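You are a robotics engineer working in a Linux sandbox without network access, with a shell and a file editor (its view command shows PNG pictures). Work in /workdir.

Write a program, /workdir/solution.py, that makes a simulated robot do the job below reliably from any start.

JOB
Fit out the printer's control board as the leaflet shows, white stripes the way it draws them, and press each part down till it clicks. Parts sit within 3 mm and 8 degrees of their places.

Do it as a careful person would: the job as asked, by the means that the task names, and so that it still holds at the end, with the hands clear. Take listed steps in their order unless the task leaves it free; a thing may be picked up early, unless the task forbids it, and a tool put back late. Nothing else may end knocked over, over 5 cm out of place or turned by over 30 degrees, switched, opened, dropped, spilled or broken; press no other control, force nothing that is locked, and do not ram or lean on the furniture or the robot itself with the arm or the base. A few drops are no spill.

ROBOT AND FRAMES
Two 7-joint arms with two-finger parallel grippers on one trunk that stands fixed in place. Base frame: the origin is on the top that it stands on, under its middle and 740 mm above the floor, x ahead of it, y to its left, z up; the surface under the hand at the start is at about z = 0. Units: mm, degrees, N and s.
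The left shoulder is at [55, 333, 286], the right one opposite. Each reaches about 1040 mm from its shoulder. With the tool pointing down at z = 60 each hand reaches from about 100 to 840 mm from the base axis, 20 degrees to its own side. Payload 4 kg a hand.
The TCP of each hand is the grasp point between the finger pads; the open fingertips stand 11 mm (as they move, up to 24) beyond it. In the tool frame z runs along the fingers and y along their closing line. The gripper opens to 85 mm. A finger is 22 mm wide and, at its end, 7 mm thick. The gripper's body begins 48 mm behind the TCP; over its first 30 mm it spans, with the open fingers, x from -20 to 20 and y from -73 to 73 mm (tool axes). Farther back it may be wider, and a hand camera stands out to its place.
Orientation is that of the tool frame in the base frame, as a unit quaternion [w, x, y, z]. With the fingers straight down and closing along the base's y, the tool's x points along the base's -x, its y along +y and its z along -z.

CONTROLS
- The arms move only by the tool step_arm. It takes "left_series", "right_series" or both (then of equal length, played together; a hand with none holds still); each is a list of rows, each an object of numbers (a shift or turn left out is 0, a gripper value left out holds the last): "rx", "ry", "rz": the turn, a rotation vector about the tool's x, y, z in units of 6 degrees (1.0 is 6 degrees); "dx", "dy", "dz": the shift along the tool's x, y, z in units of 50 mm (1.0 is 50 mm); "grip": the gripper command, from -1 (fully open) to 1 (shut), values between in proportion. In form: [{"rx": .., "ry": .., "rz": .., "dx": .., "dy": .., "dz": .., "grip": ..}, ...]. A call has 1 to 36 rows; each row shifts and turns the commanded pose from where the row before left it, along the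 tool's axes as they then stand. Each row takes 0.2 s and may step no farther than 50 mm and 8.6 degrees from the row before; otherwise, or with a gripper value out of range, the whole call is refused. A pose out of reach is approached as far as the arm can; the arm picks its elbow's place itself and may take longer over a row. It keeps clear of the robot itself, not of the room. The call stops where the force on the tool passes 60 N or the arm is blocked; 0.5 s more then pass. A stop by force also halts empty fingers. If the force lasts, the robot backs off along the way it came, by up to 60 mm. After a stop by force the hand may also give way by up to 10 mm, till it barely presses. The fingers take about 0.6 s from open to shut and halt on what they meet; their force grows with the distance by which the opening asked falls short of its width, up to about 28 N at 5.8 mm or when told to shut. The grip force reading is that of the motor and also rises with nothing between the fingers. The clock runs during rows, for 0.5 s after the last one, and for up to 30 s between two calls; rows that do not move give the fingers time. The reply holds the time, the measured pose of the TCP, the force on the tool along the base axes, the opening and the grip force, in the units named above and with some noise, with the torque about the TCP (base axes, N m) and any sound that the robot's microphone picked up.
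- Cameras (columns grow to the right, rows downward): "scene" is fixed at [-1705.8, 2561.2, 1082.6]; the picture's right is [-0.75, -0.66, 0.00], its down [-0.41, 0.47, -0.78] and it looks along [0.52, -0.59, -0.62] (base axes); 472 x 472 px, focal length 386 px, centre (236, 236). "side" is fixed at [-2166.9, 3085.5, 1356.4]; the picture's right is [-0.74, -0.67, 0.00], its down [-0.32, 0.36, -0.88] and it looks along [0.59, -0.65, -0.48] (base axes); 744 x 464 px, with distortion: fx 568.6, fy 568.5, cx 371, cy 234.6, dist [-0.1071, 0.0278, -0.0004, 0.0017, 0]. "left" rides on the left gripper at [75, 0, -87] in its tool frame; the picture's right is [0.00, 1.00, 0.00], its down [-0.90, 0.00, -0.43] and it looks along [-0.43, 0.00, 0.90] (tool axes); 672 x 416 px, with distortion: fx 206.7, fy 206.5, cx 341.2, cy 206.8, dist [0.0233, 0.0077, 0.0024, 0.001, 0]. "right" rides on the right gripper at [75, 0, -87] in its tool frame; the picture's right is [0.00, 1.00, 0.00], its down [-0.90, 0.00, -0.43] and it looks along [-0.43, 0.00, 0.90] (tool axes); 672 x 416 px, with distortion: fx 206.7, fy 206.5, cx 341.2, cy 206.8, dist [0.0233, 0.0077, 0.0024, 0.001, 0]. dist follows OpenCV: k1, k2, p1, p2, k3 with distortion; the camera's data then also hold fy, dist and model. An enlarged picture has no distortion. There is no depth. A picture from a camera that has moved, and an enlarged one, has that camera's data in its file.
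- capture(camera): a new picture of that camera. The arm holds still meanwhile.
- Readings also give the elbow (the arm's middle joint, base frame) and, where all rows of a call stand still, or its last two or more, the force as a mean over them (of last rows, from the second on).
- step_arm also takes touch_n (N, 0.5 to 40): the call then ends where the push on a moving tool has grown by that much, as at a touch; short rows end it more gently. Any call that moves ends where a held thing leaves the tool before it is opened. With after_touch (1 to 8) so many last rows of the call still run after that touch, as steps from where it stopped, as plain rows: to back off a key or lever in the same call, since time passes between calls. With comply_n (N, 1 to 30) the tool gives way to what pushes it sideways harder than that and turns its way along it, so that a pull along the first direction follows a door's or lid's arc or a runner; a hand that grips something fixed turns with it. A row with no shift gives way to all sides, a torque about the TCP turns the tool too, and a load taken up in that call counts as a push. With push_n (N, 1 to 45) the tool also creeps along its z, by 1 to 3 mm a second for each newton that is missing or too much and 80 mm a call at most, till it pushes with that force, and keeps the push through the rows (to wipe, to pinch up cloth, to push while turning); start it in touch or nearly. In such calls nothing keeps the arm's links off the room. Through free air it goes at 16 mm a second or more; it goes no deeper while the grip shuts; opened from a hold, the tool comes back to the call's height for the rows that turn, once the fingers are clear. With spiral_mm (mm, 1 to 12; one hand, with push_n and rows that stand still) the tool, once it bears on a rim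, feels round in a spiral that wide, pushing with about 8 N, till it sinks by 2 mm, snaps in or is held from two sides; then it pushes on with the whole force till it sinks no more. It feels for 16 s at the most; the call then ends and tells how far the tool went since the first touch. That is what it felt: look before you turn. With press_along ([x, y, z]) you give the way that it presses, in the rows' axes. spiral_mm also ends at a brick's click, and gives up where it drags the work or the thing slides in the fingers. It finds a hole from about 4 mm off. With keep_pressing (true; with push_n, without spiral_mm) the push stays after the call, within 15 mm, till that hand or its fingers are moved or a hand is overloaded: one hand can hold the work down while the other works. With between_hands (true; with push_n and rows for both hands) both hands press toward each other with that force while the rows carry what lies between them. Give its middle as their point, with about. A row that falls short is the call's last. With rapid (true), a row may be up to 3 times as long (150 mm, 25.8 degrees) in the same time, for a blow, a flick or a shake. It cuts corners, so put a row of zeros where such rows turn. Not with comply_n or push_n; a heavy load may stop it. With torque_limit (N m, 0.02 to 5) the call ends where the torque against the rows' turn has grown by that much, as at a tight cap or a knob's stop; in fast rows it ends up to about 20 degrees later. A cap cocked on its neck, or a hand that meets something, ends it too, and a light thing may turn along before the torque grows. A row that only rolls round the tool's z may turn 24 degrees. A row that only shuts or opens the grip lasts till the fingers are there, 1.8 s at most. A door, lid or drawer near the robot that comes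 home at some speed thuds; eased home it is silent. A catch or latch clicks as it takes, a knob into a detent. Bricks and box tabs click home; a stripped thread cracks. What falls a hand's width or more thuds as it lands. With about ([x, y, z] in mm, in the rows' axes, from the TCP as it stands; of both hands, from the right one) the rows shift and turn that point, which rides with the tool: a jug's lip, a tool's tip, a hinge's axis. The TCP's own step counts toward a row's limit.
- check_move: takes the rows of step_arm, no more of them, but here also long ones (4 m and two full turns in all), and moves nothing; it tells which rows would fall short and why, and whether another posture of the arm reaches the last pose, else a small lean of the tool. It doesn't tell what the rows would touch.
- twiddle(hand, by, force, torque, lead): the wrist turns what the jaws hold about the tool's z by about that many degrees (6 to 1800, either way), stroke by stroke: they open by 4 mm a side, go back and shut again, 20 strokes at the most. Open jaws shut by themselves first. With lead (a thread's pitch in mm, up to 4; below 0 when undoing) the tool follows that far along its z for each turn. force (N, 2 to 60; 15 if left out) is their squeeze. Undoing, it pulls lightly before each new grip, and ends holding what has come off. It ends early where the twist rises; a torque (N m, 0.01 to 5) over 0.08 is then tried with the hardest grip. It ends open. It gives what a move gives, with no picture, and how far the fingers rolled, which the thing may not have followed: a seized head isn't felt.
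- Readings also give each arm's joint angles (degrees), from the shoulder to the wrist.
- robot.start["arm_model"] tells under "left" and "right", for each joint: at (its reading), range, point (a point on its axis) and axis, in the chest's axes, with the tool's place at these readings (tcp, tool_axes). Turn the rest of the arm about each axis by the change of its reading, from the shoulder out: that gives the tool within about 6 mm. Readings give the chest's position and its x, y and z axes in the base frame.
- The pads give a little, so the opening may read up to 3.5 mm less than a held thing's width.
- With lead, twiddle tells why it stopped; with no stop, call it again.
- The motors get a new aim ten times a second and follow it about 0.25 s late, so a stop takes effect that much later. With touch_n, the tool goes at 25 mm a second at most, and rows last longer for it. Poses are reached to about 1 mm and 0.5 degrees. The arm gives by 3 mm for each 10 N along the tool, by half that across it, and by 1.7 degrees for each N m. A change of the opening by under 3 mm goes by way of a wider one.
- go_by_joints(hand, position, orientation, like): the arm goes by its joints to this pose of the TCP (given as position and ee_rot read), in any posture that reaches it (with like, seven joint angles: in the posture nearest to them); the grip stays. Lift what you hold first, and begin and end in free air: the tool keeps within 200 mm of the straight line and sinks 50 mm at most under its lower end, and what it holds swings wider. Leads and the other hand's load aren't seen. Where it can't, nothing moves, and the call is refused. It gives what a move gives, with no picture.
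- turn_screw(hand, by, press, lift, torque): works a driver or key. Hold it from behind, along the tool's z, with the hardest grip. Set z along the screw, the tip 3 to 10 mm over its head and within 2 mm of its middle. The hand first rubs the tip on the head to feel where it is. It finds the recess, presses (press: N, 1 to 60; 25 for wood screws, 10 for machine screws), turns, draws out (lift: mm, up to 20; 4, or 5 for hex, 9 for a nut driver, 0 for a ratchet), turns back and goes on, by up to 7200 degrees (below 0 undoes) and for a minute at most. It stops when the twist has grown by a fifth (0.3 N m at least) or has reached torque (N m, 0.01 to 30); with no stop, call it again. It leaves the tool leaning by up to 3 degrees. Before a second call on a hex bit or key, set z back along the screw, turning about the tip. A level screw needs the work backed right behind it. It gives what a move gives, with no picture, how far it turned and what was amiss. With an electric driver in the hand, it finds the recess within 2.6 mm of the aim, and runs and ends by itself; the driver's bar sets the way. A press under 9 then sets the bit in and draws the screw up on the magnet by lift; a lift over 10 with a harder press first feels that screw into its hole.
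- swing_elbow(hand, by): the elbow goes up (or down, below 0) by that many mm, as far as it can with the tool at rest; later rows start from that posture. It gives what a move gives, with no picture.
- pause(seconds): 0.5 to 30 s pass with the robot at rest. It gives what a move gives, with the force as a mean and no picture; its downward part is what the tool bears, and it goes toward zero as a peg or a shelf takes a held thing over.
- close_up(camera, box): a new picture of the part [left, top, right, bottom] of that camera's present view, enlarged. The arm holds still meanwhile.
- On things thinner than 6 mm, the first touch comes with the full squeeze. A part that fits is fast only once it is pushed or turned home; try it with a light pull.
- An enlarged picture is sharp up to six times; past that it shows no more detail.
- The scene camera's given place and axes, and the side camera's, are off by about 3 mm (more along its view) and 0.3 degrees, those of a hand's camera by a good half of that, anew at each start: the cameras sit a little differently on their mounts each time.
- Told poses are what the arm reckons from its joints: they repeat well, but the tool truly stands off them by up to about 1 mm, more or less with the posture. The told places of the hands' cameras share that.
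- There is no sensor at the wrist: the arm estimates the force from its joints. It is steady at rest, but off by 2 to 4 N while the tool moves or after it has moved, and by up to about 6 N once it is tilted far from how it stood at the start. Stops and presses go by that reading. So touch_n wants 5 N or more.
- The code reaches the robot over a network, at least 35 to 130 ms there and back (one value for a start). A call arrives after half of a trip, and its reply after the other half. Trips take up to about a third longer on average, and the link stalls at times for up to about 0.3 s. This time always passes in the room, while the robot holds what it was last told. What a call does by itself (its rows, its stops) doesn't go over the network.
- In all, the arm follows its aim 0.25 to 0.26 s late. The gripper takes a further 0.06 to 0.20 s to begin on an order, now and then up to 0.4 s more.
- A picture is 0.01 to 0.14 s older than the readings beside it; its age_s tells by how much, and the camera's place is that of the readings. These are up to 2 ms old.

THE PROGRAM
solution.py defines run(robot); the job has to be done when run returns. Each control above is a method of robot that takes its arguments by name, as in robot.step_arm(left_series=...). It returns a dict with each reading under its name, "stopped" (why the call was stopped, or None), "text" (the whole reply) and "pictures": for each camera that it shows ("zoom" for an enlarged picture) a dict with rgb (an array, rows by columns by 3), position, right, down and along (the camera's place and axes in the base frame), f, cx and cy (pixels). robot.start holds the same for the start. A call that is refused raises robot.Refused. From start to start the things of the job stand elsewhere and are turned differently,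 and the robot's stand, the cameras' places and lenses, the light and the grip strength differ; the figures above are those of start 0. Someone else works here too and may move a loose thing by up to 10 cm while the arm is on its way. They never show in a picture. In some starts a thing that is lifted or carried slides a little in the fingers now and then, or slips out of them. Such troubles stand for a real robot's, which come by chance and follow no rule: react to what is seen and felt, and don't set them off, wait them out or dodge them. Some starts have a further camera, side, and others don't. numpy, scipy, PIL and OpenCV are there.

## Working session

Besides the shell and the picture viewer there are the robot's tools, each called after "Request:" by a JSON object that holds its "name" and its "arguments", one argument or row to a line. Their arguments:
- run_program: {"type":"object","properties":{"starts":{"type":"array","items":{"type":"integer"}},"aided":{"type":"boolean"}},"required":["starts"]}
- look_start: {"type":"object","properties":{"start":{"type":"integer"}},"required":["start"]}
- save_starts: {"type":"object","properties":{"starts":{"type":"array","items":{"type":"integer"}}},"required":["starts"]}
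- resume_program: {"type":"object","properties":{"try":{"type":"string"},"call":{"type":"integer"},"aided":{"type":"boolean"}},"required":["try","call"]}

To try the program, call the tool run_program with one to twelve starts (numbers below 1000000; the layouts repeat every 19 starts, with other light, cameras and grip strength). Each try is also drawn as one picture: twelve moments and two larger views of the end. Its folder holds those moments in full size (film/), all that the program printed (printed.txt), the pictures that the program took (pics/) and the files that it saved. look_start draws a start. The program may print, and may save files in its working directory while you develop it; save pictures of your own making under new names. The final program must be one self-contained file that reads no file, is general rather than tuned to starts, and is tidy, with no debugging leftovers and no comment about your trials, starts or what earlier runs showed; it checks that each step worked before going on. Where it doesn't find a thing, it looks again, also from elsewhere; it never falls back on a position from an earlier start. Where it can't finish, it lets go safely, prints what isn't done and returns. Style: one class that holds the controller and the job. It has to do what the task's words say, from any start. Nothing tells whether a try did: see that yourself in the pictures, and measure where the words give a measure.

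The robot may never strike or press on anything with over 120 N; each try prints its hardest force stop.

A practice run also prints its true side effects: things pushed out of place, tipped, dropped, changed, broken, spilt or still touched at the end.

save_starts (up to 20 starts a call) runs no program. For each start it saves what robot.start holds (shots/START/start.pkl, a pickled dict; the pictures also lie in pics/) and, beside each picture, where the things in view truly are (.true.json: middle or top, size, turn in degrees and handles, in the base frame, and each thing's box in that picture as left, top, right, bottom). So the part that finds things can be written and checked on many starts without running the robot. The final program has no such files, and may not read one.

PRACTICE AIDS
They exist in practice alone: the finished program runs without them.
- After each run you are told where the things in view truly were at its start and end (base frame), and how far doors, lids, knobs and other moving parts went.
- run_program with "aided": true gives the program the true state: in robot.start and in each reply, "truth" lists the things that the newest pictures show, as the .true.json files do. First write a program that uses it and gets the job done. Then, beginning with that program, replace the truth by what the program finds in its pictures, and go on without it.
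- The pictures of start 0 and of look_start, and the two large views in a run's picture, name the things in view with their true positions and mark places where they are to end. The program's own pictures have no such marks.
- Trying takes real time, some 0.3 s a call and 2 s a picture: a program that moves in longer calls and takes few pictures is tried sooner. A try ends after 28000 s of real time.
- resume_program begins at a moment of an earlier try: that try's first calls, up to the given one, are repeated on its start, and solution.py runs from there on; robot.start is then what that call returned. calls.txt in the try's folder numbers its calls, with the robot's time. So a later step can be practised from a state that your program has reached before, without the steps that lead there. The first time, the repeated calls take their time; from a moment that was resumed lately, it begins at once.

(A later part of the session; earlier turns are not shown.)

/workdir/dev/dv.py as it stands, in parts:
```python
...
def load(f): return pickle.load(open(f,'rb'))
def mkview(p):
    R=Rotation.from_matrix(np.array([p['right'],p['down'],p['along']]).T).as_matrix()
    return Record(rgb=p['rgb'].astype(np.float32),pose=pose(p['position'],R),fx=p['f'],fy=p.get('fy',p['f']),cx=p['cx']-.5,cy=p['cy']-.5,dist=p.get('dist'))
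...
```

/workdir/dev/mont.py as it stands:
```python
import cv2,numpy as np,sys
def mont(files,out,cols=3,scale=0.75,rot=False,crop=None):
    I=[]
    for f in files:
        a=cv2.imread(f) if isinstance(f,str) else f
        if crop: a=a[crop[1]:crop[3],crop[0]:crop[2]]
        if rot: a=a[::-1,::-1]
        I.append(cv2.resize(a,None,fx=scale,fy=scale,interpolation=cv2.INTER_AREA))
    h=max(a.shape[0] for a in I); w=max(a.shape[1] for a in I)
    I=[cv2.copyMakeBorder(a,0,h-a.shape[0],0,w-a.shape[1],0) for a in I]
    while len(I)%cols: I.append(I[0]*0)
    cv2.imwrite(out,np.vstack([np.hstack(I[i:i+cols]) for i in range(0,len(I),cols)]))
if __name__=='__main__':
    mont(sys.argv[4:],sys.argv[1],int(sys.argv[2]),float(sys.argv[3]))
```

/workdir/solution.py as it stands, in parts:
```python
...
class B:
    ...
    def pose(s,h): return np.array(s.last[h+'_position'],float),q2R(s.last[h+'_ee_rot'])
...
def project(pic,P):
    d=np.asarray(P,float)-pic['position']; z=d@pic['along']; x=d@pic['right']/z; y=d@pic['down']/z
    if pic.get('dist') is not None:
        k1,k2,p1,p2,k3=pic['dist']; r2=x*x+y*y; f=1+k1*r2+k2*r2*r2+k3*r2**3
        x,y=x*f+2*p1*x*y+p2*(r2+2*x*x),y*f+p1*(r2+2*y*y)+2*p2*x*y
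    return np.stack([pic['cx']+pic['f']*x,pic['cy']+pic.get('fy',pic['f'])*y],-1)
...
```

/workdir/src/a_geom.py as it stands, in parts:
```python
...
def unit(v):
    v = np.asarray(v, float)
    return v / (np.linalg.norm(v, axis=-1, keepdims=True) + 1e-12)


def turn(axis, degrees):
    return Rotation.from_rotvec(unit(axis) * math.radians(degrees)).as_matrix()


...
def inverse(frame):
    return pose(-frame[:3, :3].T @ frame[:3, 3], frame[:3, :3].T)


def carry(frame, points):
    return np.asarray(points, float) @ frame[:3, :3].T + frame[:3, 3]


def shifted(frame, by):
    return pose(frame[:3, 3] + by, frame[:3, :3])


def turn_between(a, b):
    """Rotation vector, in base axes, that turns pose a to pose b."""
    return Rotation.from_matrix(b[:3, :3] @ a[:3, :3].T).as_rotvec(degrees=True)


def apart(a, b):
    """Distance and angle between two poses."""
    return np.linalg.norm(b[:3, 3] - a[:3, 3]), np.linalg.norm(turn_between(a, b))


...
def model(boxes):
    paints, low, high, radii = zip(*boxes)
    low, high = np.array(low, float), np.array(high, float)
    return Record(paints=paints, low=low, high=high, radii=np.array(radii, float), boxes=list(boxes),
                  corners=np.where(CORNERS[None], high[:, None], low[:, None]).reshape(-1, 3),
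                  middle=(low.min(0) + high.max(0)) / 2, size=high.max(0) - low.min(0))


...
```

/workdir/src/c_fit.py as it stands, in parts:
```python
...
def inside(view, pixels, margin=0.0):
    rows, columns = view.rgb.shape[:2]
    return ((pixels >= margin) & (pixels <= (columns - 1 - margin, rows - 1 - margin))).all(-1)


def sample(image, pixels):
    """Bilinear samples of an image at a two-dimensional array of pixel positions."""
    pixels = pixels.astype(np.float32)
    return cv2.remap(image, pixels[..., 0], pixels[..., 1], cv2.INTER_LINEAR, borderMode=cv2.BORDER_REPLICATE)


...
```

View /workdir/pics/m.png

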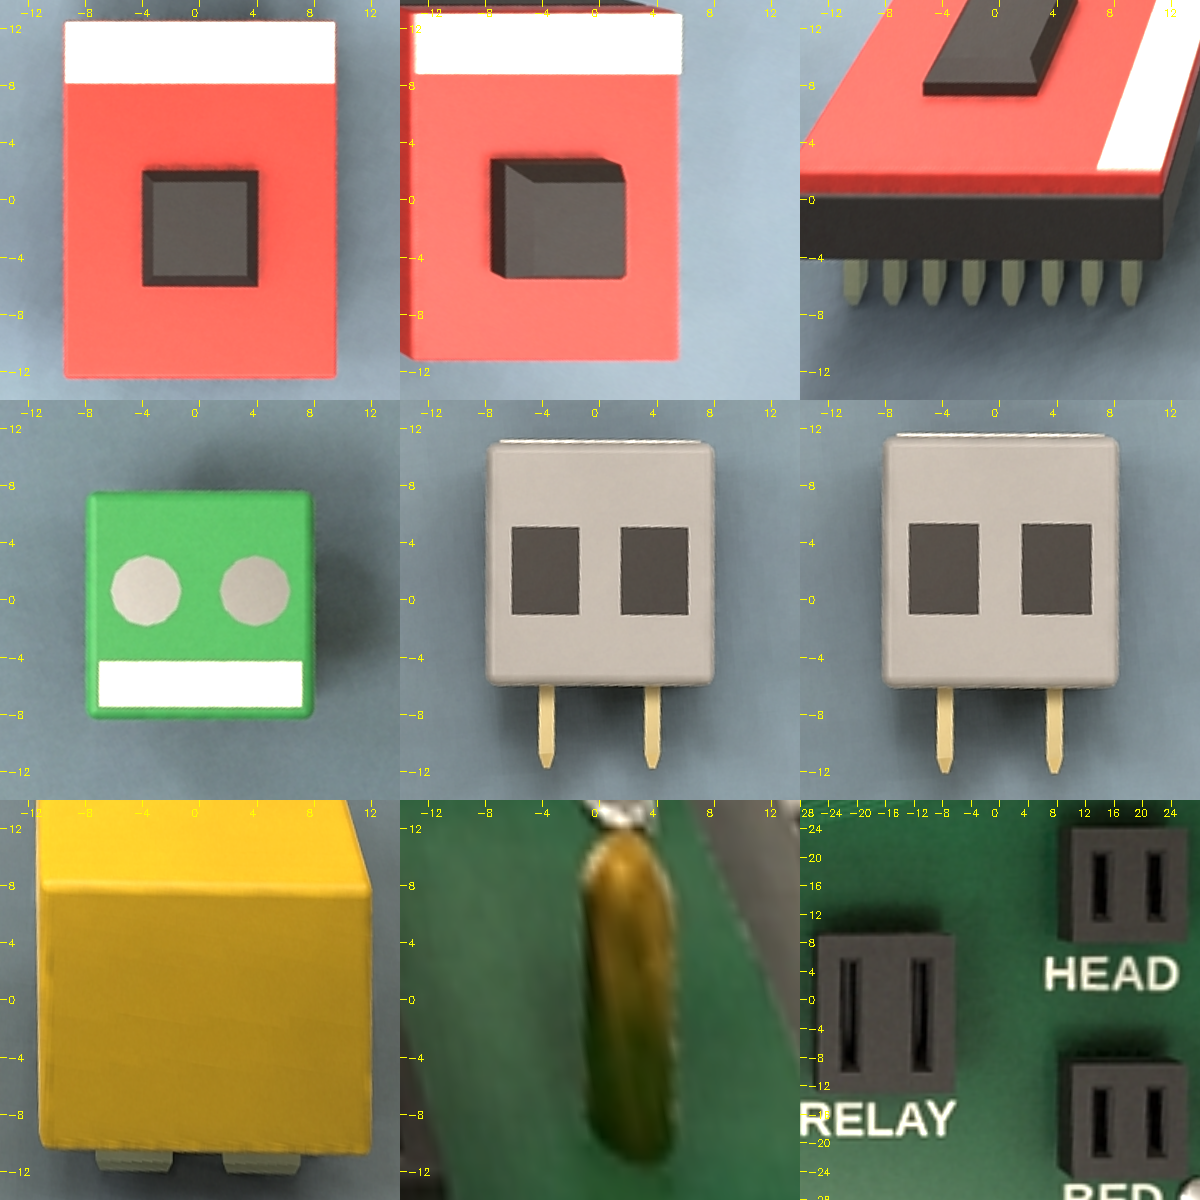

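View /workdir/pics/m2.png

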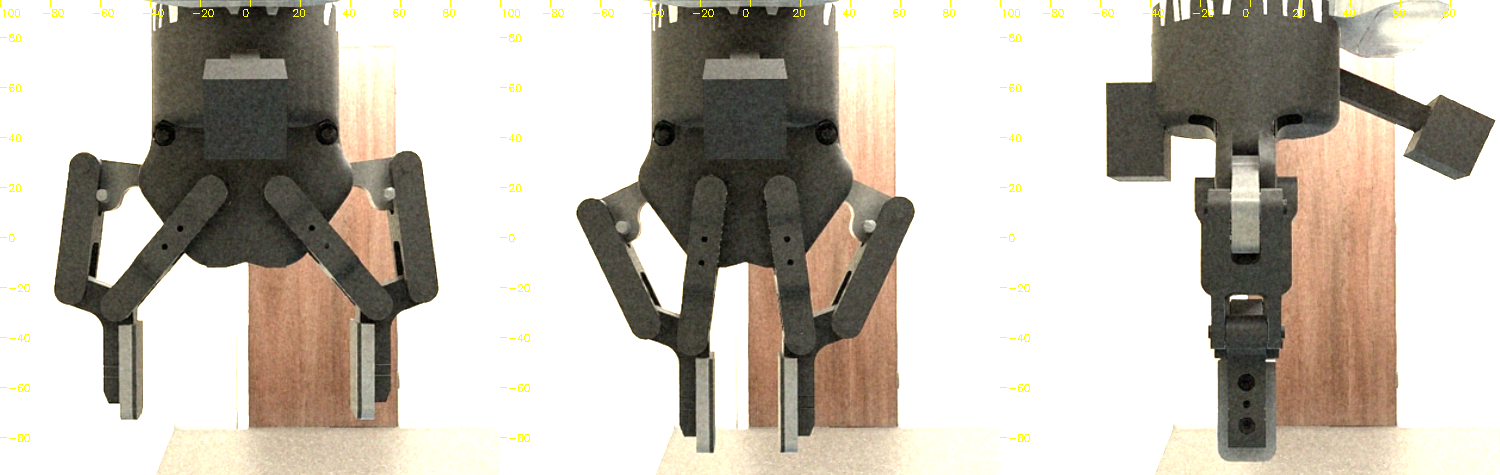

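```bash
cd /workdir
cat > src/b_models.py <<'E'

# ------------------------------------------------------------------ the things of the job
# A part's frame has its origin in the middle of the face that it sits on, z up, and is turned like
# the board's frame when the part is fitted: x to the right and y to the back, as on the leaflet.

PCB_TOP, SOCKET_TOP, PIN_LENGTH = 22.6, 31.6, 6.0


def module(width, length, pins, pitch, row):
    """What motor drivers and the processor share: header, circuit board, stripe and pins."""
    return [box('black', width, length, 0, 4.4), box('own', width, length, 4.4, 6),
            box('white', width - 0.1, 4.35, 6, 6.1, y=length / 2 - 2.2)] + [
        box('brass', 1, 1.7, -PIN_LENGTH, 0, x, (k - (pins - 1) / 2) * pitch, radius=-1)
        for x in (-row, row) for k in range(pins)]


def blades(width, places):
    return [box('brass', 1, width, -PIN_LENGTH + 0.7, 0, x, y) for x, y in places] + [
        box('brass', 0.6, width - 1, -PIN_LENGTH, -PIN_LENGTH + 0.7, x, y, radius=-1) for x, y in places]


def kind(looks, body, extras=(), turns=1):
    """looks: what a camera sees; body: where fingers may hold it; turns: its symmetry about z."""
    return Record(looks=model(looks), body=model([body]), solid=model([body, *extras]),
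                  turns=[pose(rotation=turn(Z, 360 * k / turns)) for k in range(turns)])


FINS = (-5.55, -1.85, 1.85, 5.55)
BRIDGE_LEGS = [box('own', 14, 35, 0, 33, x) for x in (-72, 72)]
KINDS = {
    'motor driver': kind(
        module(19, 25, 8, 2.75, 6.35) + [box('black', 8, 8, 6, 6.6, y=-2), box('black', 6.8, 6.8, 6.6, 8, y=-2, radius=-1)],
        box('', 19, 25, 0, 6), [box('', 8, 8, 6, 8, y=-2), box('', 13.7, 21, -PIN_LENGTH, 0)]),
    'heat sink': kind(
        [box('own', 13, 13, 0, 4)] + [box('own', 1.9, 1.9, 4, 13, x, y) for x in FINS for y in FINS],
        box('', 13, 13, 0, 13), turns=4),
    'processor module': kind(
        module(22, 42, 14, 2.75, 7.7) + [box('own', 14, 17, 6, 8.3, y=-0.5), box('steel', 14, 17, 8.3, 8.6, y=-0.5)],
        box('', 22, 42, 0, 6), [box('', 14, 17, 6, 8.6, y=-0.5), box('', 16.4, 38, -PIN_LENGTH, 0)]),
    'relay': kind(
        [box('own', 19, 22, 0, 18, radius=0.7)] + blades(5.2, itertools.product((-5, 5), (-4.4, 4.4)).__reduce__ and [(x, y) for x in (-5, 5) for y in (-4.4, 4.4)]),
        box('', 19, 22, 0, 18), [box('', 11, 14, -PIN_LENGTH, 0)], turns=2),
    'fuse': kind(
        [box('own', 5.3, 19, 0, 12.5, radius=0.6), box('print', 5.4, 9, 3, 9.5, radius=-1)]
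        + blades(5.5, [(0, -4.55), (0, 4.55)]),
        box('', 5.3, 19, 0, 12.5), [box('', 1, 14.6, -PIN_LENGTH, 0)], turns=2),
    'terminal plug': kind(
        [box('own', 16, 16, 0, 17, radius=0.7), box('white', 14.2, 3.3, 17, 17.2, y=-5.7)]
        + [box('black', 4.7, 0.2, 5, 11.1, x, -8) for x in (-3.8, 3.8)]
        + [box('steel', 4.2, 4.2, 17, 17.2, x, 1, radius=-1) for x in (-3.8, 3.8)]
        + blades(6, [(-3.75, 0), (3.75, 0)]),
        box('', 16, 16, 0, 17), [box('', 8.5, 6, -PIN_LENGTH, 0)]),
    'fan bridge': kind(
        [box('own', 162, 44, 33, 37), box('black', 40, 40, 37, 47)] + BRIDGE_LEGS,
        box('', 162, 44, 33, 37), [box('', 40, 40, 37, 47)] + BRIDGE_LEGS, turns=2),
}

DRIVER_PLACES = {'purple': -48, 'green': -16, 'red': 16, 'orange': 48}

# The leaflet's steps in their order: colour, kind and seat on the board of each part.
STEPS = [
    [(colour, 'motor driver', (x, 30, SOCKET_TOP)) for colour, x in DRIVER_PLACES.items()],
    [(colour, 'heat sink', (x, 28, SOCKET_TOP + 6)) for colour, x in DRIVER_PLACES.items()],
    [('blue', 'processor module', (0, -27, SOCKET_TOP))],
    [('yellow', 'relay', (36, -27, SOCKET_TOP))],
    [('blue', 'fuse', (-34, -27, SOCKET_TOP)), ('red', 'fuse', (-62, -27, SOCKET_TOP))],
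    [('grey', 'terminal plug', (70, -9, SOCKET_TOP)), ('green', 'terminal plug', (70, -42, SOCKET_TOP))],
    [('pale', 'fan bridge', (0, 30, PCB_TOP))],
]

SOCKETS = [box('black', width, depth, PCB_TOP, SOCKET_TOP, x, y) for width, depth, x, y in (
    *((19, 25, x, 30) for x in DRIVER_PLACES.values()), (7, 20, -62, -27), (7, 20, -34, -27),
    (22, 42, 0, -27), (19, 22, 36, -27), (16, 16, 70, -9), (16, 16, 70, -42))]
BOARD = model([box('steel', 200, 144, 0, 13, radius=-1), box('green', 176, 120, PCB_TOP - 1.6, PCB_TOP), *SOCKETS,
               box('black', 8, 8, PCB_TOP, 33, -76, -5, radius=-1),
               *(box('brass', 6, 6, PCB_TOP, 41, x, 30, radius=-1) for x in (-73, 73))])

E
sed -i "s/blades(5.2, itertools.*and \[(x, y)/blades(5.2, [(x, y)/" src/b_models.py
cat > src/d_arm.py <<'E'

# ------------------------------------------------------------------ arms and collisions

DOWN = np.diag([-1.0, 1.0, -1.0])
SWIVELS = (0, -25, 25, -50, 50)
PAD_WIDTH, PAD_LENGTH = 22.0, 37.5


def fingertip(gap):
    """How far the fingertips stand beyond the TCP at an opening."""
    return 24.3 - 57.15 + math.sqrt(57.15 ** 2 - (gap / 2 - 5.5) ** 2)


def hand_model(gap):
    """The gripper with its camera and wrist, in the tool frame; paints tell pads from the rest."""
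    tip, half = fingertip(gap), gap / 2
    boxes = [box('hand', 40, 88, -100, -48), box('hand', 76, 76, -150, -100), box('hand', 26, 32, -122, -84, x=-44),
             box('hand', 36, 28, -118, -83, x=80), box('hand', 30, 90, -165, -130, x=53), box('hand', 92, 92, -355, -150)]
    for side in (-1, 1):
        boxes += [box('pad', PAD_WIDTH, 7, tip - PAD_LENGTH, tip, y=side * (half + 3.5)),
                  box('pad', 16, 6.5, tip - PAD_LENGTH, tip - 6, y=side * (half + 10.25)),
                  box('finger', 30, 32, tip - 56, tip - PAD_LENGTH, y=side * (half + 16)),
                  box('finger', 40, 56, tip - 102, tip - 56, y=side * (41 + gap / 12))]
    return model(boxes)


def joint_frames(points, axes, angles):
    """For rows of joint angles, the motion of each link from where it is with all joints at zero."""
    angles = np.atleast_2d(angles)
    frames, frame = [], np.eye(4)
    for point, axis, column in zip(points, axes, angles.T):
        step = np.tile(np.eye(4), (len(angles), 1, 1))
        step[:, :3, :3] = Rotation.from_rotvec(np.outer(column, axis), degrees=True).as_matrix()
        step[:, :3, 3] = point - step[:, :3, :3] @ point
        frame = frame @ step
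        frames.append(frame)
    return frames


def read_arm(start, hand):
    """An arm's joints and tool in the base frame, with all joints at zero."""
    told = start['arm_model'][hand]
    chest = pose(start['chest position'], Rotation.from_matrix(np.transpose(start['chest axes'])).as_matrix())
    points, axes = carry(chest, told['point']), unit(told['axis']) @ chest[:3, :3].T
    frames = [frame[0] for frame in joint_frames(points, axes, -np.array(told['at']))]
    tool = chest @ pose(told['tcp'], Rotation.from_matrix(np.transpose(told['tool_axes'])).as_matrix())
    arm = Record(points=np.array([carry(frame, point) for frame, point in zip(frames, points)]),
                 axes=np.array([frame[:3, :3] @ axis for frame, axis in zip(frames, axes)]),
                 tool=frames[-1] @ tool, limits=np.array(told['range'], float))
    arm.shoulder = np.append(arm.points[0, :2], arm.points[1, 2])
    arm.senses = np.sign(arm.axes[range(7), [2, 1, 2, 1, 2, 1, 2]])
    arm.bends = np.linspace(arm.limits[3, 1], arm.limits[3, 0], 144)
    arm.spans = {}
    for swivel in SWIVELS:
        angles = np.zeros((len(arm.bends), 4))
        angles[:, 2], angles[:, 3] = swivel, arm.bends
        arm.spans[swivel] = joint_frames(arm.points, arm.axes, angles)[3][:, :3] @ np.append(arm.points[5], 1) - arm.shoulder
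    return arm


def arm_places(arm, angles):
    """Tool poses, elbows and wrists for rows of joint angles."""
    frames = joint_frames(arm.points, arm.axes, angles)
    return (frames[6] @ arm.tool, frames[2][:, :3] @ np.append(arm.points[3], 1),
            frames[4][:, :3] @ np.append(arm.points[5], 1))


def postures(arm, tools):
    """Elbow-up joint angles that reach each tool pose, and how awkward each is (inf: out of reach)."""
    tools = np.reshape(tools, (-1, 4, 4))
    wrist = tools[:, :3] @ np.append(carry(inverse(arm.tool), arm.points[5]), 1) - arm.shoulder
    reach = np.linalg.norm(wrist, axis=1)
    results = []
    for swivel, spans in arm.spans.items():
        lengths = np.linalg.norm(spans, axis=1)
        x, y, z = (np.interp(reach, lengths, column) for column in spans.T)
        raised = np.arccos(np.clip(wrist[:, 2] / np.hypot(x, z), -1, 1))
        heading = np.arctan2(wrist[:, 1], wrist[:, 0]) - np.arctan2(y, np.hypot(x, z) * np.sin(raised))
        angles = np.zeros((len(tools), 7))
        angles[:, :2] = np.degrees([heading, raised - np.arctan2(x, z)]).T * arm.senses[:2]
        angles[:, 2], angles[:, 3] = swivel, np.interp(reach, lengths, arm.bends)
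        forearm = joint_frames(arm.points, arm.axes, angles[:, :4])[3][:, :3, :3]
        rest = forearm.transpose(0, 2, 1) @ tools[:, :3, :3] @ arm.tool[:3, :3].T
        for sign in (1, -1):
            angles[:, 4:] = arm.senses[4:] * np.degrees([
                np.arctan2(sign * rest[:, 1, 2], sign * rest[:, 0, 2]), sign * np.arccos(np.clip(rest[:, 2, 2], -1, 1)),
                np.arctan2(sign * rest[:, 2, 1], -sign * rest[:, 2, 0])]).T
            results.append(angles.copy())
    angles = np.stack(results, 1)
    spare = np.minimum(angles - arm.limits[:, 0], arm.limits[:, 1] - angles)
    awkward = (np.square(np.maximum(0, 1 - spare / (25, 25, 25, 14, 30, 20, 30))).sum(2) * 4
               + abs(angles[..., 2]) / 60 + np.square(angles[..., 4] / 130) + (angles[..., 5] < 0) * 0.5
               + 4 * np.square(np.maximum(0, 1 - abs(angles[..., 5]) / 30))
               + 4 * np.square(np.maximum(0, 1 - angles[..., 3] / 40)))
    awkward[(spare < 4).any(2) | (angles[..., 3] < 14)] = np.inf
    return angles, awkward


def solids(shape, frames, margins):
    """A model's boxes at each of some poses, as oriented boxes that want a margin round them."""
    frames = np.reshape(frames, (-1, 1, 4, 4))
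    middles = np.column_stack([(shape.low + shape.high) / 2, np.ones(len(shape.low))])
    centres = (frames[..., :3, :] @ middles[..., None])[..., 0]
    count = centres.shape[:2]
    return (centres, np.broadcast_to(frames[..., :3, :3], (*count, 3, 3)),
            np.broadcast_to((shape.high - shape.low) / 2, (*count, 3)), np.broadcast_to(margins, count))


def rods(starts, ends, radius, margin):
    """Oriented boxes round the links from starts to ends."""
    along = unit(ends - starts)
    side = unit(np.cross(along, (0.01, 0.02, 1.0)))
    halves = np.column_stack([np.full((len(along), 2), radius), np.linalg.norm(ends - starts, axis=1) / 2 + radius])
    return (((starts + ends) / 2)[:, None], np.stack([side, np.cross(along, side), along], -1)[:, None],
            halves[:, None], np.full((len(along), 1), margin))


def together(groups):
    return tuple(np.concatenate(arrays, 1) for arrays in zip(*groups))


def clearance(bodies, obstacles, enough=8.0):
    """For each set of bodies, the least room (up to enough) beyond the margins to the obstacles."""
    centres, axes, halves, margins = bodies
    far_centres, far_axes, far_halves, far_margins = (array[0] for array in obstacles)
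    extent = (abs(axes) @ halves[..., None])[..., 0] + margins[..., None] + enough
    far_extent = (abs(far_axes) @ far_halves[..., None])[..., 0] + far_margins[:, None]
    near = np.ones((*margins.shape, len(far_margins)), bool)
    for k in range(3):
        near &= abs(centres[..., k, None] - far_centres[:, k]) < extent[..., k, None] + far_extent[:, k]
    row, body, other = np.nonzero(near)
    own = axes[row, body].transpose(0, 2, 1)
    turned, offset = own @ far_axes[other], (own @ (far_centres[other] - centres[row, body])[..., None])[..., 0]
    theirs = turned.transpose(0, 2, 1)
    lines = np.concatenate([np.broadcast_to(np.eye(3), theirs.shape), theirs] + [np.cross(axis, theirs) for axis in np.eye(3)], 1)
    lengths = np.linalg.norm(lines, axis=2)
    gaps = (abs(lines @ offset[..., None]) - abs(lines) @ halves[row, body][..., None]
            - abs(lines @ turned) @ far_halves[other][..., None])[..., 0]
    gaps = np.where(lengths > 1e-3, gaps / np.maximum(lengths, 1e-3), -np.inf).max(1, initial=-np.inf)
    result = np.full(len(centres), enough)
    np.minimum.at(result, row, gaps - margins[row, body] - far_margins[other])
    return result

E
cd dev; python3 - <<'E'
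from dv import *
for s in (0,5):
  st=load(f'/workdir/shots/{s}/start.pkl')
  for h in ('left','right'):
    a=read_arm(st,h); 
    if s==0: print(a.points,a.senses,a.tool[:3].round(3),a.spans[0][[0,-1]],sep='\n')
    q=np.random.default_rng(0).uniform([-90,0,0,30,-100,20,-160],[90,60,0,130,100,100,160],(500,7))
    T=arm_places(a,q)[0]; t=time.time(); A,c=postures(a,T); t=time.time()-t
    E=arm_places(a,A.reshape(-1,7))[0].reshape(500,10,4,4); ok=np.isfinite(c)
    print(h,t,abs(A[:,0]-q).max(0),np.linalg.norm((E-T[:,None])[...,:3,3],axis=2)[ok].max(),ok.mean())
    print(arm_places(a,st[h+'_joint angles'])[0][0,:3,3],st[h+'_position'])
E
```

```text
[[  60.03  329.88  157.4 ]
 [  60.    335.29  285.7 ]
 [  60.01  341.64  496.17]
 [  60.01  335.22  706.52]
 [  59.97  328.86  914.94]
 [  59.95  328.73 1020.82]
 [  59.89  328.55 1188.32]]
[-1.  1.  1.  1.  1.  1.  1.]
[[  -1.     -0.     -0.     59.93]
 [   0.     -1.     -0.    328.53]
 [  -0.     -0.      1.   1330.32]]
[[180.3   -1.2  163.4 ]
 [ 10.89  -1.16 734.93]]
left 0.006818294525146484 [0.09 0.04 0.   0.12 0.15 0.06 0.17] 0.9095813549012512 0.9184
[206.02 780.64 295.45] [205.2, 780.8, 295.2]
[[  59.77 -330.12  157.4 ]
 [  59.78 -335.51  285.7 ]
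 [  59.73 -341.88  496.14]
 [  59.72 -335.49  706.45]
 [  59.75 -329.12  914.99]
 [  59.75 -328.93 1020.88]
 [  59.84 -328.77 1188.28]]
[ 1.  1. -1.  1. -1.  1. -1.]
[[  -1.     -0.      0.     59.92]
 [   0.     -1.      0.   -328.83]
 [   0.      0.      1.   1330.38]]
[[180.29   1.11 163.17]
 [ 10.96   1.19 734.99]]
right 0.006387948989868164 [0.06 0.06 0.   0.17 0.25 0.08 0.27] 1.0076194014288067 0.918
[375.46  28.21 326.44] [375.7, 28.3, 326.3]
left 0.0064008235931396484 [0.08 0.04 0.   0.14 0.2  0.06 0.22] 0.7956494559745232 0.9184
[513.57 361.03 267.45] [513.4, 360.4, 267.2]
right 0.006219625473022461 [0.05 0.03 0.   0.11 0.2  0.07 0.21] 0.8932027792240302 0.9182
[ 438.38 -140.27  309.58] [437.8, -140.5, 309.3]
```

```bash
cd /workdir; cat > src/m_motion.py <<'E'

# ------------------------------------------------------------------ the controller and the job

HANDS = ('left', 'right')
OTHER = {'left': 'right', 'right': 'left'}
SIDE = {'left': 1, 'right': -1}
WIDE_OPEN = 85.0
HAND_MARGINS = {'pad': 0.0, 'finger': 2.0, 'hand': 6.0}


def fixture(boxes, margin, frame=None):
    return Record(shape=model(boxes), frame=pose() if frame is None else frame, margin=margin)


class BoardFitter:
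    """Finds the parts, brings each into a hold that suits its place, and presses it home."""

    def __init__(self, robot):
        self.robot = robot
        self.state = robot.start
        self.arms = {hand: read_arm(robot.start, hand) for hand in HANDS}
        self.aim = {hand: self.tool(hand) for hand in HANDS}
        self.lens = {hand: self.view_from(robot.start['pictures'][hand]) for hand in HANDS}
        self.mount = {hand: inverse(self.tool(hand)) @ self.lens[hand].pose for hand in HANDS}
        self.mount_error = {hand: pose() for hand in HANDS}
        self.held = {hand: None for hand in HANDS}
        self.random = np.random.default_rng(0)
        self.board = None
        self.parts = [Record(name=f'{colour} {name}', colour=colour, kind=KINDS[name], kind_name=name, step=step,
                             seat=pose(seat), frame=None, fitted=False)
                      for step, entries in enumerate(STEPS) for colour, name, seat in entries]
        self.fixtures = {
            'bench': fixture([box('', 3000, 3000, -50, 0)], 0.0),
            'columns': fixture([box('', 90, 90, 0, 335, *arm.shoulder[:2]) for arm in self.arms.values()], 10.0),
            'mast': fixture([box('', 130, 130, 0, 900, -30)], 10.0),
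            'unseen': fixture([box('', 900, 3000, 0, 110, 550), box('', 500, 3000, 0, 280, 800)], 10.0)}

    # -------------------------------------------------------------- readings

    def tool(self, hand):
        w, x, y, z = self.state[hand + '_ee_rot']
        return pose(self.state[hand + '_position'], Rotation.from_quat((x, y, z, w)).as_matrix())

    def joints(self, hand):
        return np.array(self.state[hand + '_joint angles'], float)

    def gap(self, hand):
        return self.state[hand + '_finger_gap']

    def force(self, hand):
        return np.array(self.state[hand + '_contact_force'], float)

    @staticmethod
    def view_from(picture):
        axes = Rotation.from_matrix(np.transpose([picture['right'], picture['down'], picture['along']])).as_matrix()
        return Record(rgb=np.asarray(picture['rgb'], np.float32), pose=pose(picture['position'], axes),
                      fx=picture['f'], fy=picture.get('fy', picture['f']),
                      cx=picture['cx'] - 0.5, cy=picture['cy'] - 0.5, dist=picture.get('dist'))

    def camera(self, hand, tool):
        """The whole view that a hand's camera has at a tool pose."""
        return Record(**{**vars(self.lens[hand]), 'pose': tool @ self.mount_error[hand] @ self.mount[hand]})

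    def zoom(self, hand, window):
        """An enlarged picture of a part of the camera's view."""
        self.state = self.robot.close_up(camera=hand, box=[int(round(edge)) for edge in window])
        view = self.view_from(self.state['pictures']['zoom'])
        view.tool, view.hand, view.gap = self.tool(hand), hand, self.gap(hand)
        view.pose = view.tool @ self.mount_error[hand] @ inverse(view.tool) @ view.pose
        return view

    def look_at(self, hand, points):
        """The largest picture that holds all of these points."""
        camera = self.camera(hand, self.tool(hand))
        size = np.array(camera.rgb.shape[1::-1], float)
        pixels = project(camera, points)
        half = size / 2 * np.clip((np.ptp(pixels, axis=0) / size).max(), 1 / 6, 1)
        centre = np.clip((pixels.min(0) + pixels.max(0)) / 2, half, size - half)
        return self.zoom(hand, [*(centre - half), *(centre + half)])

    # -------------------------------------------------------------- keeping clear

    def arm_bodies(self, hand, angles, gap):
        tools, elbows, wrists = arm_places(self.arms[hand], angles)
        return together([self.hand_bodies(tools, gap), rods(elbows, wrists, 42, 10),
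                         rods(0.6 * self.arms[hand].shoulder + 0.4 * elbows, elbows, 45, 10)])

    @staticmethod
    def hand_bodies(tools, gap):
        shape = hand_model(gap)
        return solids(shape, tools, [HAND_MARGINS[paint] for paint in shape.paints])

    def obstacles(self, without=(), idle=None):
        """All that stands in the way, but for some parts; with idle, also that arm as it stands."""
        groups = [solids(thing.shape, thing.frame, thing.margin) for thing in self.fixtures.values()]
        if self.board is not None:
            groups.append(solids(BOARD, self.board, 0.3))
        for part in self.parts:
            if part.frame is not None and not any(part is other for other in without):
                groups.append(solids(part.kind.solid, part.frame, 0.5 if part.fitted else 1.5))
        if idle:
            *arm, margins = self.arm_bodies(idle, self.joints(idle), self.gap(idle))
            groups.append((*arm, margins + 25))
        return together(groups)

    def route_room(self, hand, route, obstacles):
        """The least room along a route of postures, allowing for tight spots at its two ends."""
        angles = np.vstack([np.linspace(a, b, 2 + int(abs(b - a) @ (1, 1, 0.7, 0.7, 0.4, 0.5, 0.2) / 1.5))
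                            for a, b in zip(route, route[1:])])
        bodies = self.arm_bodies(hand, angles, self.gap(hand))
        if self.held[hand]:
            part, hold = self.held[hand]
            bodies = together([bodies, solids(part.kind.solid, arm_places(self.arms[hand], angles)[0] @ hold, 2.0)])
        room = clearance(bodies, obstacles, 14.0)
        ramp = np.arange(len(room))
        wanted = np.minimum(12.0, np.minimum(room[0] - 1.5 + 0.7 * ramp, room[-1] - 1.5 + 0.7 * ramp[::-1]))
        return (room - wanted).min()

    def find_route(self, hand, goal):
        """Postures that lead clear of everything from the present one to goal, or None."""
        arm, start = self.arms[hand], self.joints(hand)
        obstacles = self.obstacles(idle=OTHER[hand])
        if self.route_room(hand, [start, goal], obstacles) >= 0:
            return [start, goal]

        def eased(angles, lift, pull):
            tool = arm_places(arm, angles)[0][0]
            inward = unit((arm.shoulder - tool[:3, 3]) * (1, 1, 0))
            options, awkward = postures(arm, shifted(tool, lift * Z + pull * inward))
            distance = np.where(np.isfinite(awkward[0]), abs(options[0] - angles).max(1), np.inf)
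            return options[0, distance.argmin()] if distance.min() < 70 else angles

        routes = []
        for lift, pull in itertools.product((30, 70, 140, 220, 320), (0, 70, 150, -70)):
            first, middle, last = (eased(angles, lift, pull) for angles in (start, (start + goal) / 2, goal))
            up, down = eased(start, lift, 0), eased(goal, lift, 0)
            routes += [[start, middle, goal], [start, first, goal], [start, last, goal], [start, first, last, goal],
                       [start, first, middle, last, goal], [start, up, middle, down, goal]]
        for _ in range(60):
            middle = (start + goal) / 2 + self.random.normal(size=7) * (25, 20, 10, 20, 30, 30, 60)
            middle = np.clip(middle, arm.limits[:, 0] + 10, arm.limits[:, 1] - 10)
            routes.append([start, eased(start, 80, 0), middle, eased(goal, 80, 0), goal])
        routes.sort(key=lambda route: abs(np.diff(route, axis=0)[:, :4]).sum() + 15 * len(route))
        return next((route for route in routes if self.route_room(hand, route, obstacles) >= 0), None)

    def hops(self, hand, start, goal):
        """Cuts a joint move into pieces over which the tool keeps near its straight line."""
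        places = arm_places(self.arms[hand], np.linspace(start, goal, 17))[0][:, :3, 3]
        stray = np.linalg.norm(places - np.linspace(places[0], places[-1], 17), axis=1).max()
        if stray < 120 and places[:, 2].min() > min(places[0, 2], places[-1, 2]) - 25:
            return [goal]
        return self.hops(hand, start, (start + goal) / 2) + self.hops(hand, (start + goal) / 2, goal)

    # -------------------------------------------------------------- moving

    def travel(self, hand, target):
        """Takes the tool through free air to a pose, in a good posture. Tells whether it got there."""
        arm = self.arms[hand]
        options, awkward = postures(arm, target)
        cost = awkward[0] + abs(options[0] - self.joints(hand)).max(1) / 120
        cost[clearance(self.arm_bodies(hand, options[0], self.gap(hand)), self.obstacles(idle=OTHER[hand])) < -1] = np.inf
        for choice in np.argsort(cost)[:min(3, np.isfinite(cost).sum())]:
            route = self.find_route(hand, options[0, choice])
            if route is None:
                continue
            stops = [stop for a, b in zip(route, route[1:]) if abs(b - a).max() > 1 for stop in self.hops(hand, a, b)]
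            tools = [arm_places(arm, stop)[0][0] for stop in stops[:-1]] + [target]
            try:
                return all(self.go(hand, tool, stop) for tool, stop in zip(tools, stops or [route[-1]]))
            except self.robot.Refused:
                continue
        return False

    def go(self, hand, target, like):
        x, y, z, w = Rotation.from_matrix(target[:3, :3]).as_quat().tolist()
        self.state = self.robot.go_by_joints(hand=hand, position=target[:3, 3].tolist(), orientation=[w, x, y, z],
                                             like=like.tolist())
        return self.arrived(hand, target)

    def arrived(self, hand, target):
        """Keeps track of the pose that the arm is aiming for, and tells whether the move ran through."""
        now = self.tool(hand)
        distance, turned = apart(target, now)
        if self.state['stopped'] or distance > 4 or turned > 2.5:
            self.aim[hand] = now
            return False
        rotation = Rotation.from_rotvec(0.4 * turn_between(target, now), degrees=True).as_matrix()
        self.aim[hand] = pose(0.6 * target[:3, 3] + 0.4 * now[:3, 3], rotation @ target[:3, :3])
        return True

    def slide(self, hand, target, pace=20.0, **stops):
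        """Moves the tool straight to a pose, pace mm a row. Tells whether it got there."""
        start = self.aim[hand]
        distance, turned = apart(start, target)
        count = max(1, math.ceil(distance / pace), math.ceil(turned / 6))
        spin = start[:3, :3].T @ turn_between(start, target) / count
        rows = []
        for k in range(count):
            axes = start[:3, :3] @ Rotation.from_rotvec(k * spin, degrees=True).as_matrix()
            shift = axes.T @ (target[:3, 3] - start[:3, 3]) / count
            rows.append(dict(zip(('dx', 'dy', 'dz', 'rx', 'ry', 'rz'), [*(shift / 50).tolist(), *(spin / 6).tolist()])))
        for first in range(0, count, 36):
            self.state = self.robot.step_arm(**{hand + '_series': rows[first:first + 36]}, **stops)
            if self.state['stopped']:
                break
        return self.arrived(hand, target)

    def set_gap(self, hand, gap):
        grip = float(np.clip(1 - 2 * gap / WIDE_OPEN, -1, 1))
        self.state = self.robot.step_arm(**{hand + '_series': [{'grip': grip}]})

    def park(self, hand):
        """Takes an arm out to its own side, where the other has the bench to itself."""
        place = self.arms[hand].shoulder * (1, 1, 0) + (40, SIDE[hand] * 380, 300)
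        if np.linalg.norm(self.tool(hand)[:3, 3] - place) < 30:
            return
        targets = [pose(place, turn(Z, yaw) @ DOWN) for yaw in range(0, 360, 30)]
        options, awkward = postures(self.arms[hand], targets)
        cost = (awkward + abs(options - self.joints(hand)).sum(2) / 100).min(1)
        if not any(self.travel(hand, targets[k]) for k in np.argsort(cost)[:3]):
            raise RuntimeError(f'the {hand} arm found no way out of the work')

E
cat > dev/build.sh <<'E'
#!/bin/bash
# build.sh [dev-tail]  -> solution.py
cd /workdir; cat src/[a-z]_*.py > solution.py; [ -n "$1" ] && cat dev/$1 >> solution.py; python3 -m py_compile solution.py
E
chmod +x dev/build.sh
cat > dev/t_survey.py <<'E'

def run(robot):
    import pickle,time
    f=BoardFitter(robot); out=[]; t0=time.time(); T={}
    def keep(v,tag):
        d=dict(vars(v)); d['rgb']=cv2.imencode('.png',v.rgb.astype(np.uint8))[1]; d['tag']=tag; out.append(d)
        for t in f.state.get('truth',[]): T.setdefault(t['name'],t)
    for h in HANDS:
        t=f.tool(h); p=t[:3,3]; f.slide(h,pose((min(p[0],420),p[1],360),DOWN),40)
    f.park('right')
    for h,views in (('left',((700,-90),(400,-90),(380,90))),('right',((-380,90),(-80,90),(-60,-90)))):
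        for i,(y,yaw) in enumerate(views):
            ok=f.travel(h,pose((390,y+np.sign(yaw)*75,430),turn(Z,yaw)@DOWN)); print(h,y,yaw,ok,f.state['time'],f.joints(h))
            for x in (131,331):
                for r in (0,112): keep(f.zoom(h,[x,r,x+220,r+136]),'survey')
            if i==0:
                keep(f.zoom(h,[190,205,302,275]),'finger'); keep(f.zoom(h,[380,205,492,275]),'finger')
                f.set_gap(h,30); keep(f.zoom(h,[275,205,407,287]),'finger'); f.set_gap(h,85)
        if h=='left': f.park(h)
    lf=T.get('board leaflet')
    if lf:
        c=np.array(lf['centre']); ok=f.travel('right',pose((400,c[1],340),turn(Y,-15)@DOWN))
        for u,z,w in ((52,195,50),(-105,50,70)):
            m=np.array([c[0]-96+z*.51,c[1]+u,z]); keep(f.look_at('right',[m+(20,w,40),m-(20,w,40)]),'leaflet')
    pickle.dump(dict(views=out,truth=T),open('survey.pkl','wb')); print('real',time.time()-t0)
E
dev/build.sh t_survey.py
```

```text
(no output)
```

Request:
{"name": "run_program", "arguments": {
  "starts": [22],
  "aided": true
}}

```text
start 22: the program crashed; ended at 18 s after 5 calls; force stops 0; side effects: none; picture: runs/008_start22/film.png
truly, at the start (base frame, mm): control board middle [189.0, -31.0, 21.0], turned 93.0 degrees; purple motor driver middle [327.0, 59.0, 7.0], turned -173.0 degrees; green motor driver middle [388.0, 205.0, 11.0], turned 123.0 degrees; red motor driver middle [253.0, 302.0, 11.0], turned -143.0 degrees; orange motor driver middle [429.0, -52.0, 7.0], turned -151.0 degrees; processor module middle [359.0, -178.0, 15.0], turned 175.0 degrees; bed relay middle [306.0, -372.0, 12.0], turned -15.0 degrees; green terminal plug middle [393.0, -305.0, 16.0], turned -41.0 degrees; purple heat sink middle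 [331.0, 361.0, 7.0], turned 121.0 degrees; green heat sink middle [418.0, 66.0, 7.0], turned -71.0 degrees; red heat sink middle [399.0, 297.0, 11.0], turned -174.0 degrees; orange heat sink middle [268.0, 430.0, 7.0], turned -151.0 degrees; fan bridge middle [314.0, 118.0, 24.0], turned -4.0 degrees; board leaflet middle [579.0, -12.0, 133.0], turned -89.0 degrees; black plug middle [385.0, -430.0, 8.0], turned 0.0 degrees; right module tray middle [316.0, -241.0, 7.0], turned -93.0 degrees
truly, at the end (base frame, mm): control board middle [189.0, -31.0, 21.0], turned 93.0 degrees; purple motor driver middle [327.0, 59.0, 7.0], turned -173.0 degrees; green motor driver middle [388.0, 205.0, 11.0], turned 123.0 degrees; red motor driver middle [253.0, 302.0, 11.0], turned -143.0 degrees; orange motor driver middle [429.0, -52.0, 7.0], turned -151.0 degrees; processor module middle [359.0, -178.0, 15.0], turned 175.0 degrees; green terminal plug middle [393.0, -305.0, 16.0], turned -41.0 degrees; purple heat sink middle [331.0, 361.0, 7.0], turned 121.0 degrees; green heat sink middle [418.0, 66.0, 7.0], turned -71.0 degrees; red heat sink middle [399.0, 297.0, 11.0], turned -174.0 degrees; orange heat sink middle [268.0, 430.0, 7.0], turned -151.0 degrees; fan bridge middle [314.0, 118.0, 24.0], turned -4.0 degrees; blue lead middle [313.0, -740.0, 3.0]; yellow lead middle [337.0, -680.0, 3.0]; red lead middle [361.0, -740.0, 3.0]; black plug middle [385.0, -730.0, 8.0], turned 180.0 degrees
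left 700 -90 True 18.0 [-39.8  18.2   3.7  61.9  -1.3  99.8 -46.8]
Traceback (most recent call last):
  File "solution.py", line 734, in run
    for r in (0,112): keep(f.zoom(h,[x,r,x+220,r+136]),'survey')
                           ~~~~~~^^^^^^^^^^^^^^^^^^^^^
  File "solution.py", line 565, in zoom
    view.tool, view.hand, view.gap = self.tool(hand), hand, self.gap(hand)
                                     ~~~~~~~~~^^^^^^
  File "solution.py", line 538, in tool
    w, x, y, z = self.state[hand + '_ee_rot']
                 ~~~~~~~~~~^^^^^^^^^^^^^^^^^^
KeyError: 'left_ee_rot'
```

```bash
cd /workdir; python3 - <<'E'
s=open('src/m_motion.py').read()
s=s.replace("""        self.state = self.robot.close_up(camera=hand, box=[int(round(edge)) for edge in window])
        view = self.view_from(self.state['pictures']['zoom'])
        view.tool, view.hand, view.gap = self.tool(hand), hand, self.gap(hand)
        view.pose = view.tool @ self.mount_error[hand] @ inverse(view.tool) @ view.pose
""","""        reply = self.robot.close_up(camera=hand, box=[int(round(edge)) for edge in window])
        view = self.view_from(reply['pictures']['zoom'])
        view.tool, view.hand, view.gap = view.pose @ inverse(self.mount[hand]), hand, self.gap(hand)
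        view.pose = view.tool @ self.mount_error[hand] @ self.mount[hand]
""")
open('src/m_motion.py','w').write(s)
s=open('dev/t_survey.py').read()
s=s.replace("    f=BoardFitter(robot);","""    cu=robot.close_up
    def cu2(**k):
        r=cu(**k)
        for t in r.get('truth',[]): T.setdefault(t['name'],t)
        return r
    robot.close_up=cu2
    f=BoardFitter(robot);""")
open('dev/t_survey.py','w').write(s)
E
dev/build.sh t_survey.py; cd dev; python3 - <<'E'
from dv import *
for s in range(0,19,2):
    f=BoardFitter(Record(start=load(f'/workdir/shots/{s}/start.pkl')))
    print(s,[(f.mount[h][:3,3].round(1).tolist(),Rotation.from_matrix(f.mount[h][:3,:3]).as_euler('yzx',degrees=True).round(2).tolist(),f.lens[h].fx,f.lens[h].cx,f.lens[h].cy,f.lens[h].rgb.shape) for h in HANDS[:1]],f.mount['right'][:3,3].round(1),f.lens['right'].fx)
E
```

```text
0 [([74.3, 0.5, -88.0], [-89.94, 64.53, -89.91], 206.7, 340.7, 206.3, (416, 672, 3))] [ 75.   -0.1 -87.2] 206.7
2 [([74.9, 1.0, -88.0], [-89.75, 64.68, -89.77], 206.7, 340.7, 206.3, (416, 672, 3))] [ 74.9  -0.  -87.4] 206.7
4 [([74.6, -0.4, -88.1], [-89.82, 64.49, -89.85], 206.7, 340.7, 206.3, (416, 672, 3))] [ 75.   -0.4 -87.5] 206.7
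6 [([74.7, 0.7, -87.7], [-90.0, 64.51, -89.96], 206.7, 340.7, 206.3, (416, 672, 3))] [ 74.8   0.  -87.1] 206.7
8 [([75.7, -0.8, -87.8], [-89.73, 64.54, -89.74], 206.7, 340.7, 206.3, (416, 672, 3))] [ 75.4  -0.2 -87.2] 206.7
10 [([74.6, 0.8, -87.6], [-89.88, 64.53, -89.85], 206.7, 340.7, 206.3, (416, 672, 3))] [ 74.6  -0.2 -87.5] 206.7
12 [([75.2, 0.9, -87.7], [-89.97, 64.47, -90.0], 206.7, 340.7, 206.3, (416, 672, 3))] [ 74.8   0.1 -87.5] 206.7
14 [([74.5, 0.7, -88.0], [-89.74, 64.53, -89.66], 206.7, 340.7, 206.3, (416, 672, 3))] [ 74.9  -0.2 -87.4] 206.7
16 [([75.5, 0.6, -87.9], [-89.84, 64.61, -89.8], 206.7, 340.7, 206.3, (416, 672, 3))] [ 75.    0.2 -87.2] 206.7
18 [([76.0, -0.1, -87.8], [-89.91, 64.52, -89.89], 206.7, 340.7, 206.3, (416, 672, 3))] [ 75.    0.3 -87.2] 206.7
```

Request:
{"name": "run_program", "arguments": {
  "starts": [22],
  "aided": true
}}

```text
start 22: the program ran to its end; ended at 76 s after 47 calls; force stops 0; side effects: none; picture: runs/009_start22/film.png
truly, at the start (base frame, mm): control board middle [189.0, -31.0, 21.0], turned 93.0 degrees; purple motor driver middle [327.0, 59.0, 7.0], turned -173.0 degrees; green motor driver middle [388.0, 205.0, 11.0], turned 123.0 degrees; red motor driver middle [253.0, 302.0, 11.0], turned -143.0 degrees; orange motor driver middle [429.0, -52.0, 7.0], turned -151.0 degrees; processor module middle [359.0, -178.0, 15.0], turned 175.0 degrees; bed relay middle [306.0, -372.0, 12.0], turned -15.0 degrees; green terminal plug middle [393.0, -305.0, 16.0], turned -41.0 degrees; purple heat sink middle [331.0, 361.0, 7.0], turned 121.0 degrees; green heat sink middle [418.0, 66.0, 7.0], turned -71.0 degrees; red heat sink middle [399.0, 297.0, 11.0], turned -174.0 degrees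; orange heat sink middle [268.0, 430.0, 7.0], turned -151.0 degrees; fan bridge middle [314.0, 118.0, 24.0], turned -4.0 degrees; board leaflet middle [579.0, -12.0, 133.0], turned -89.0 degrees; black plug middle [385.0, -430.0, 8.0], turned 0.0 degrees; right module tray middle [316.0, -241.0, 7.0], turned -93.0 degrees
truly, at the end (base frame, mm): control board middle [189.0, -31.0, 21.0], turned 93.0 degrees; purple motor driver middle [327.0, 59.0, 7.0], turned -173.0 degrees; green motor driver middle [388.0, 205.0, 11.0], turned 123.0 degrees; red motor driver middle [253.0, 302.0, 11.0], turned -143.0 degrees; orange motor driver middle [429.0, -52.0, 7.0], turned -151.0 degrees; processor module middle [359.0, -178.0, 15.0], turned 175.0 degrees; bed relay middle [306.0, -372.0, 12.0], turned -15.0 degrees; green terminal plug middle [393.0, -305.0, 16.0], turned -41.0 degrees; purple heat sink middle [331.0, 361.0, 7.0], turned 121.0 degrees; green heat sink middle [418.0, 66.0, 7.0], turned -71.0 degrees; red heat sink middle [399.0, 297.0, 11.0], turned -174.0 degrees; orange heat sink middle [268.0, 430.0, 7.0], turned -151.0 degrees; fan bridge middle [314.0, 118.0, 24.0], turned -4.0 degrees; board leaflet middle [579.0, -12.0, 133.0], turned -89.0 degrees; right module tray middle [316.0, -241.0, 7.0], turned -93.0 degrees; left module tray middle [318.0, 250.0, 7.0], turned -90.0 degrees
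left 700 -90 True 17.9 [-40.6  18.3   2.2  61.8  -0.7  99.9 -47.3]
left 400 -90 True 24.5 [ -5.    2.4  -6.2  81.5   0.3  96.  -90.9]
left 380 90 True 36.1 [-24.6   5.7  -3.7  78.    0.   96.4 110.7]
right -380 90 True 53.1 [ -6.4   3.  -11.4  81.    0.7  96.2 -94.6]
right -80 90 True 60.0 [  44.3   21.7    0.    56.9   -0.2  101.6 -134.2]
right -60 -90 True 71.1 [28.7  9.8 -2.  73.   0.1 97.1 59.1]
real 65.45287418365479
```

```bash
cd /workdir/dev; cat >> dv.py <<'E'
def unpack(d):
    v=Record(**d); v.rgb=cv2.imdecode(v.rgb,1).astype(np.float32); return v
def show(im,name='m',gain=1):
    cv2.imwrite(f'/workdir/pics/{name}.png',np.clip(im[...,::-1]*gain,0,255).astype(np.uint8))
E
python3 - <<'E'
from dv import *
M=[]
for f in glob.glob('/workdir/runs/007_start18/*.pkl'):
    p=load(f); m=inverse(pose(*p['tool']))@mkview(p).pose; M.append(np.r_[m[:3,3],m[:3,2]*1000,m[:3,0]*1000])
print(np.mean(M,0),np.std(M,0))
d=load('/workdir/runs/009_start22/survey.pkl'); V=[unpack(v) for v in d['views']]
xs,ys=np.arange(850,-150,-1.3),np.arange(1000,-850,-1.3)
G=np.stack(np.broadcast_arrays(xs[:,None],ys[None],0),-1)
acc=np.zeros((*G.shape[:2],3)); n=np.zeros(G.shape[:2])
for v in V:
    if v.tag!='survey': continue
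    q=project(v,G); w=inside(v,q)/(np.linalg.norm(G-v.pose[:3,3],axis=2)/500)**20
    acc+=sample(v.rgb,q)*w[...,None]; n+=w
im=acc/np.maximum(n,1e-12)[...,None]
for x in range(-100,850,100): cv2.putText(im,str(x),(2,int((850-x)/1.3)),0,.4,(255,255,0))
for y in range(-800,1000,100): cv2.putText(im,str(y),(int((1000-y)/1.3),10),0,.4,(255,255,0))
show(im)
mont([v.rgb[...,::-1]*(2 if v.tag=='finger' else 1) for v in V if v.tag!='survey'][:3]+[v.rgb[::-1,::-1,::-1] for v in V if v.tag=='leaflet'],'/workdir/pics/m2.png',3,.7)
E
```

```text
[  75.23   -0.2   -87.69 -430.62   -0.29  902.53   -0.42 1000.      0.13] [0.71 0.5  0.29 0.8  0.73 0.38 0.59 0.   0.79][ WARN:0@3.836] global loadsave.cpp:1063 imwrite_ Unsupported depth image for selected encoder is fallbacked to CV_8U.
```

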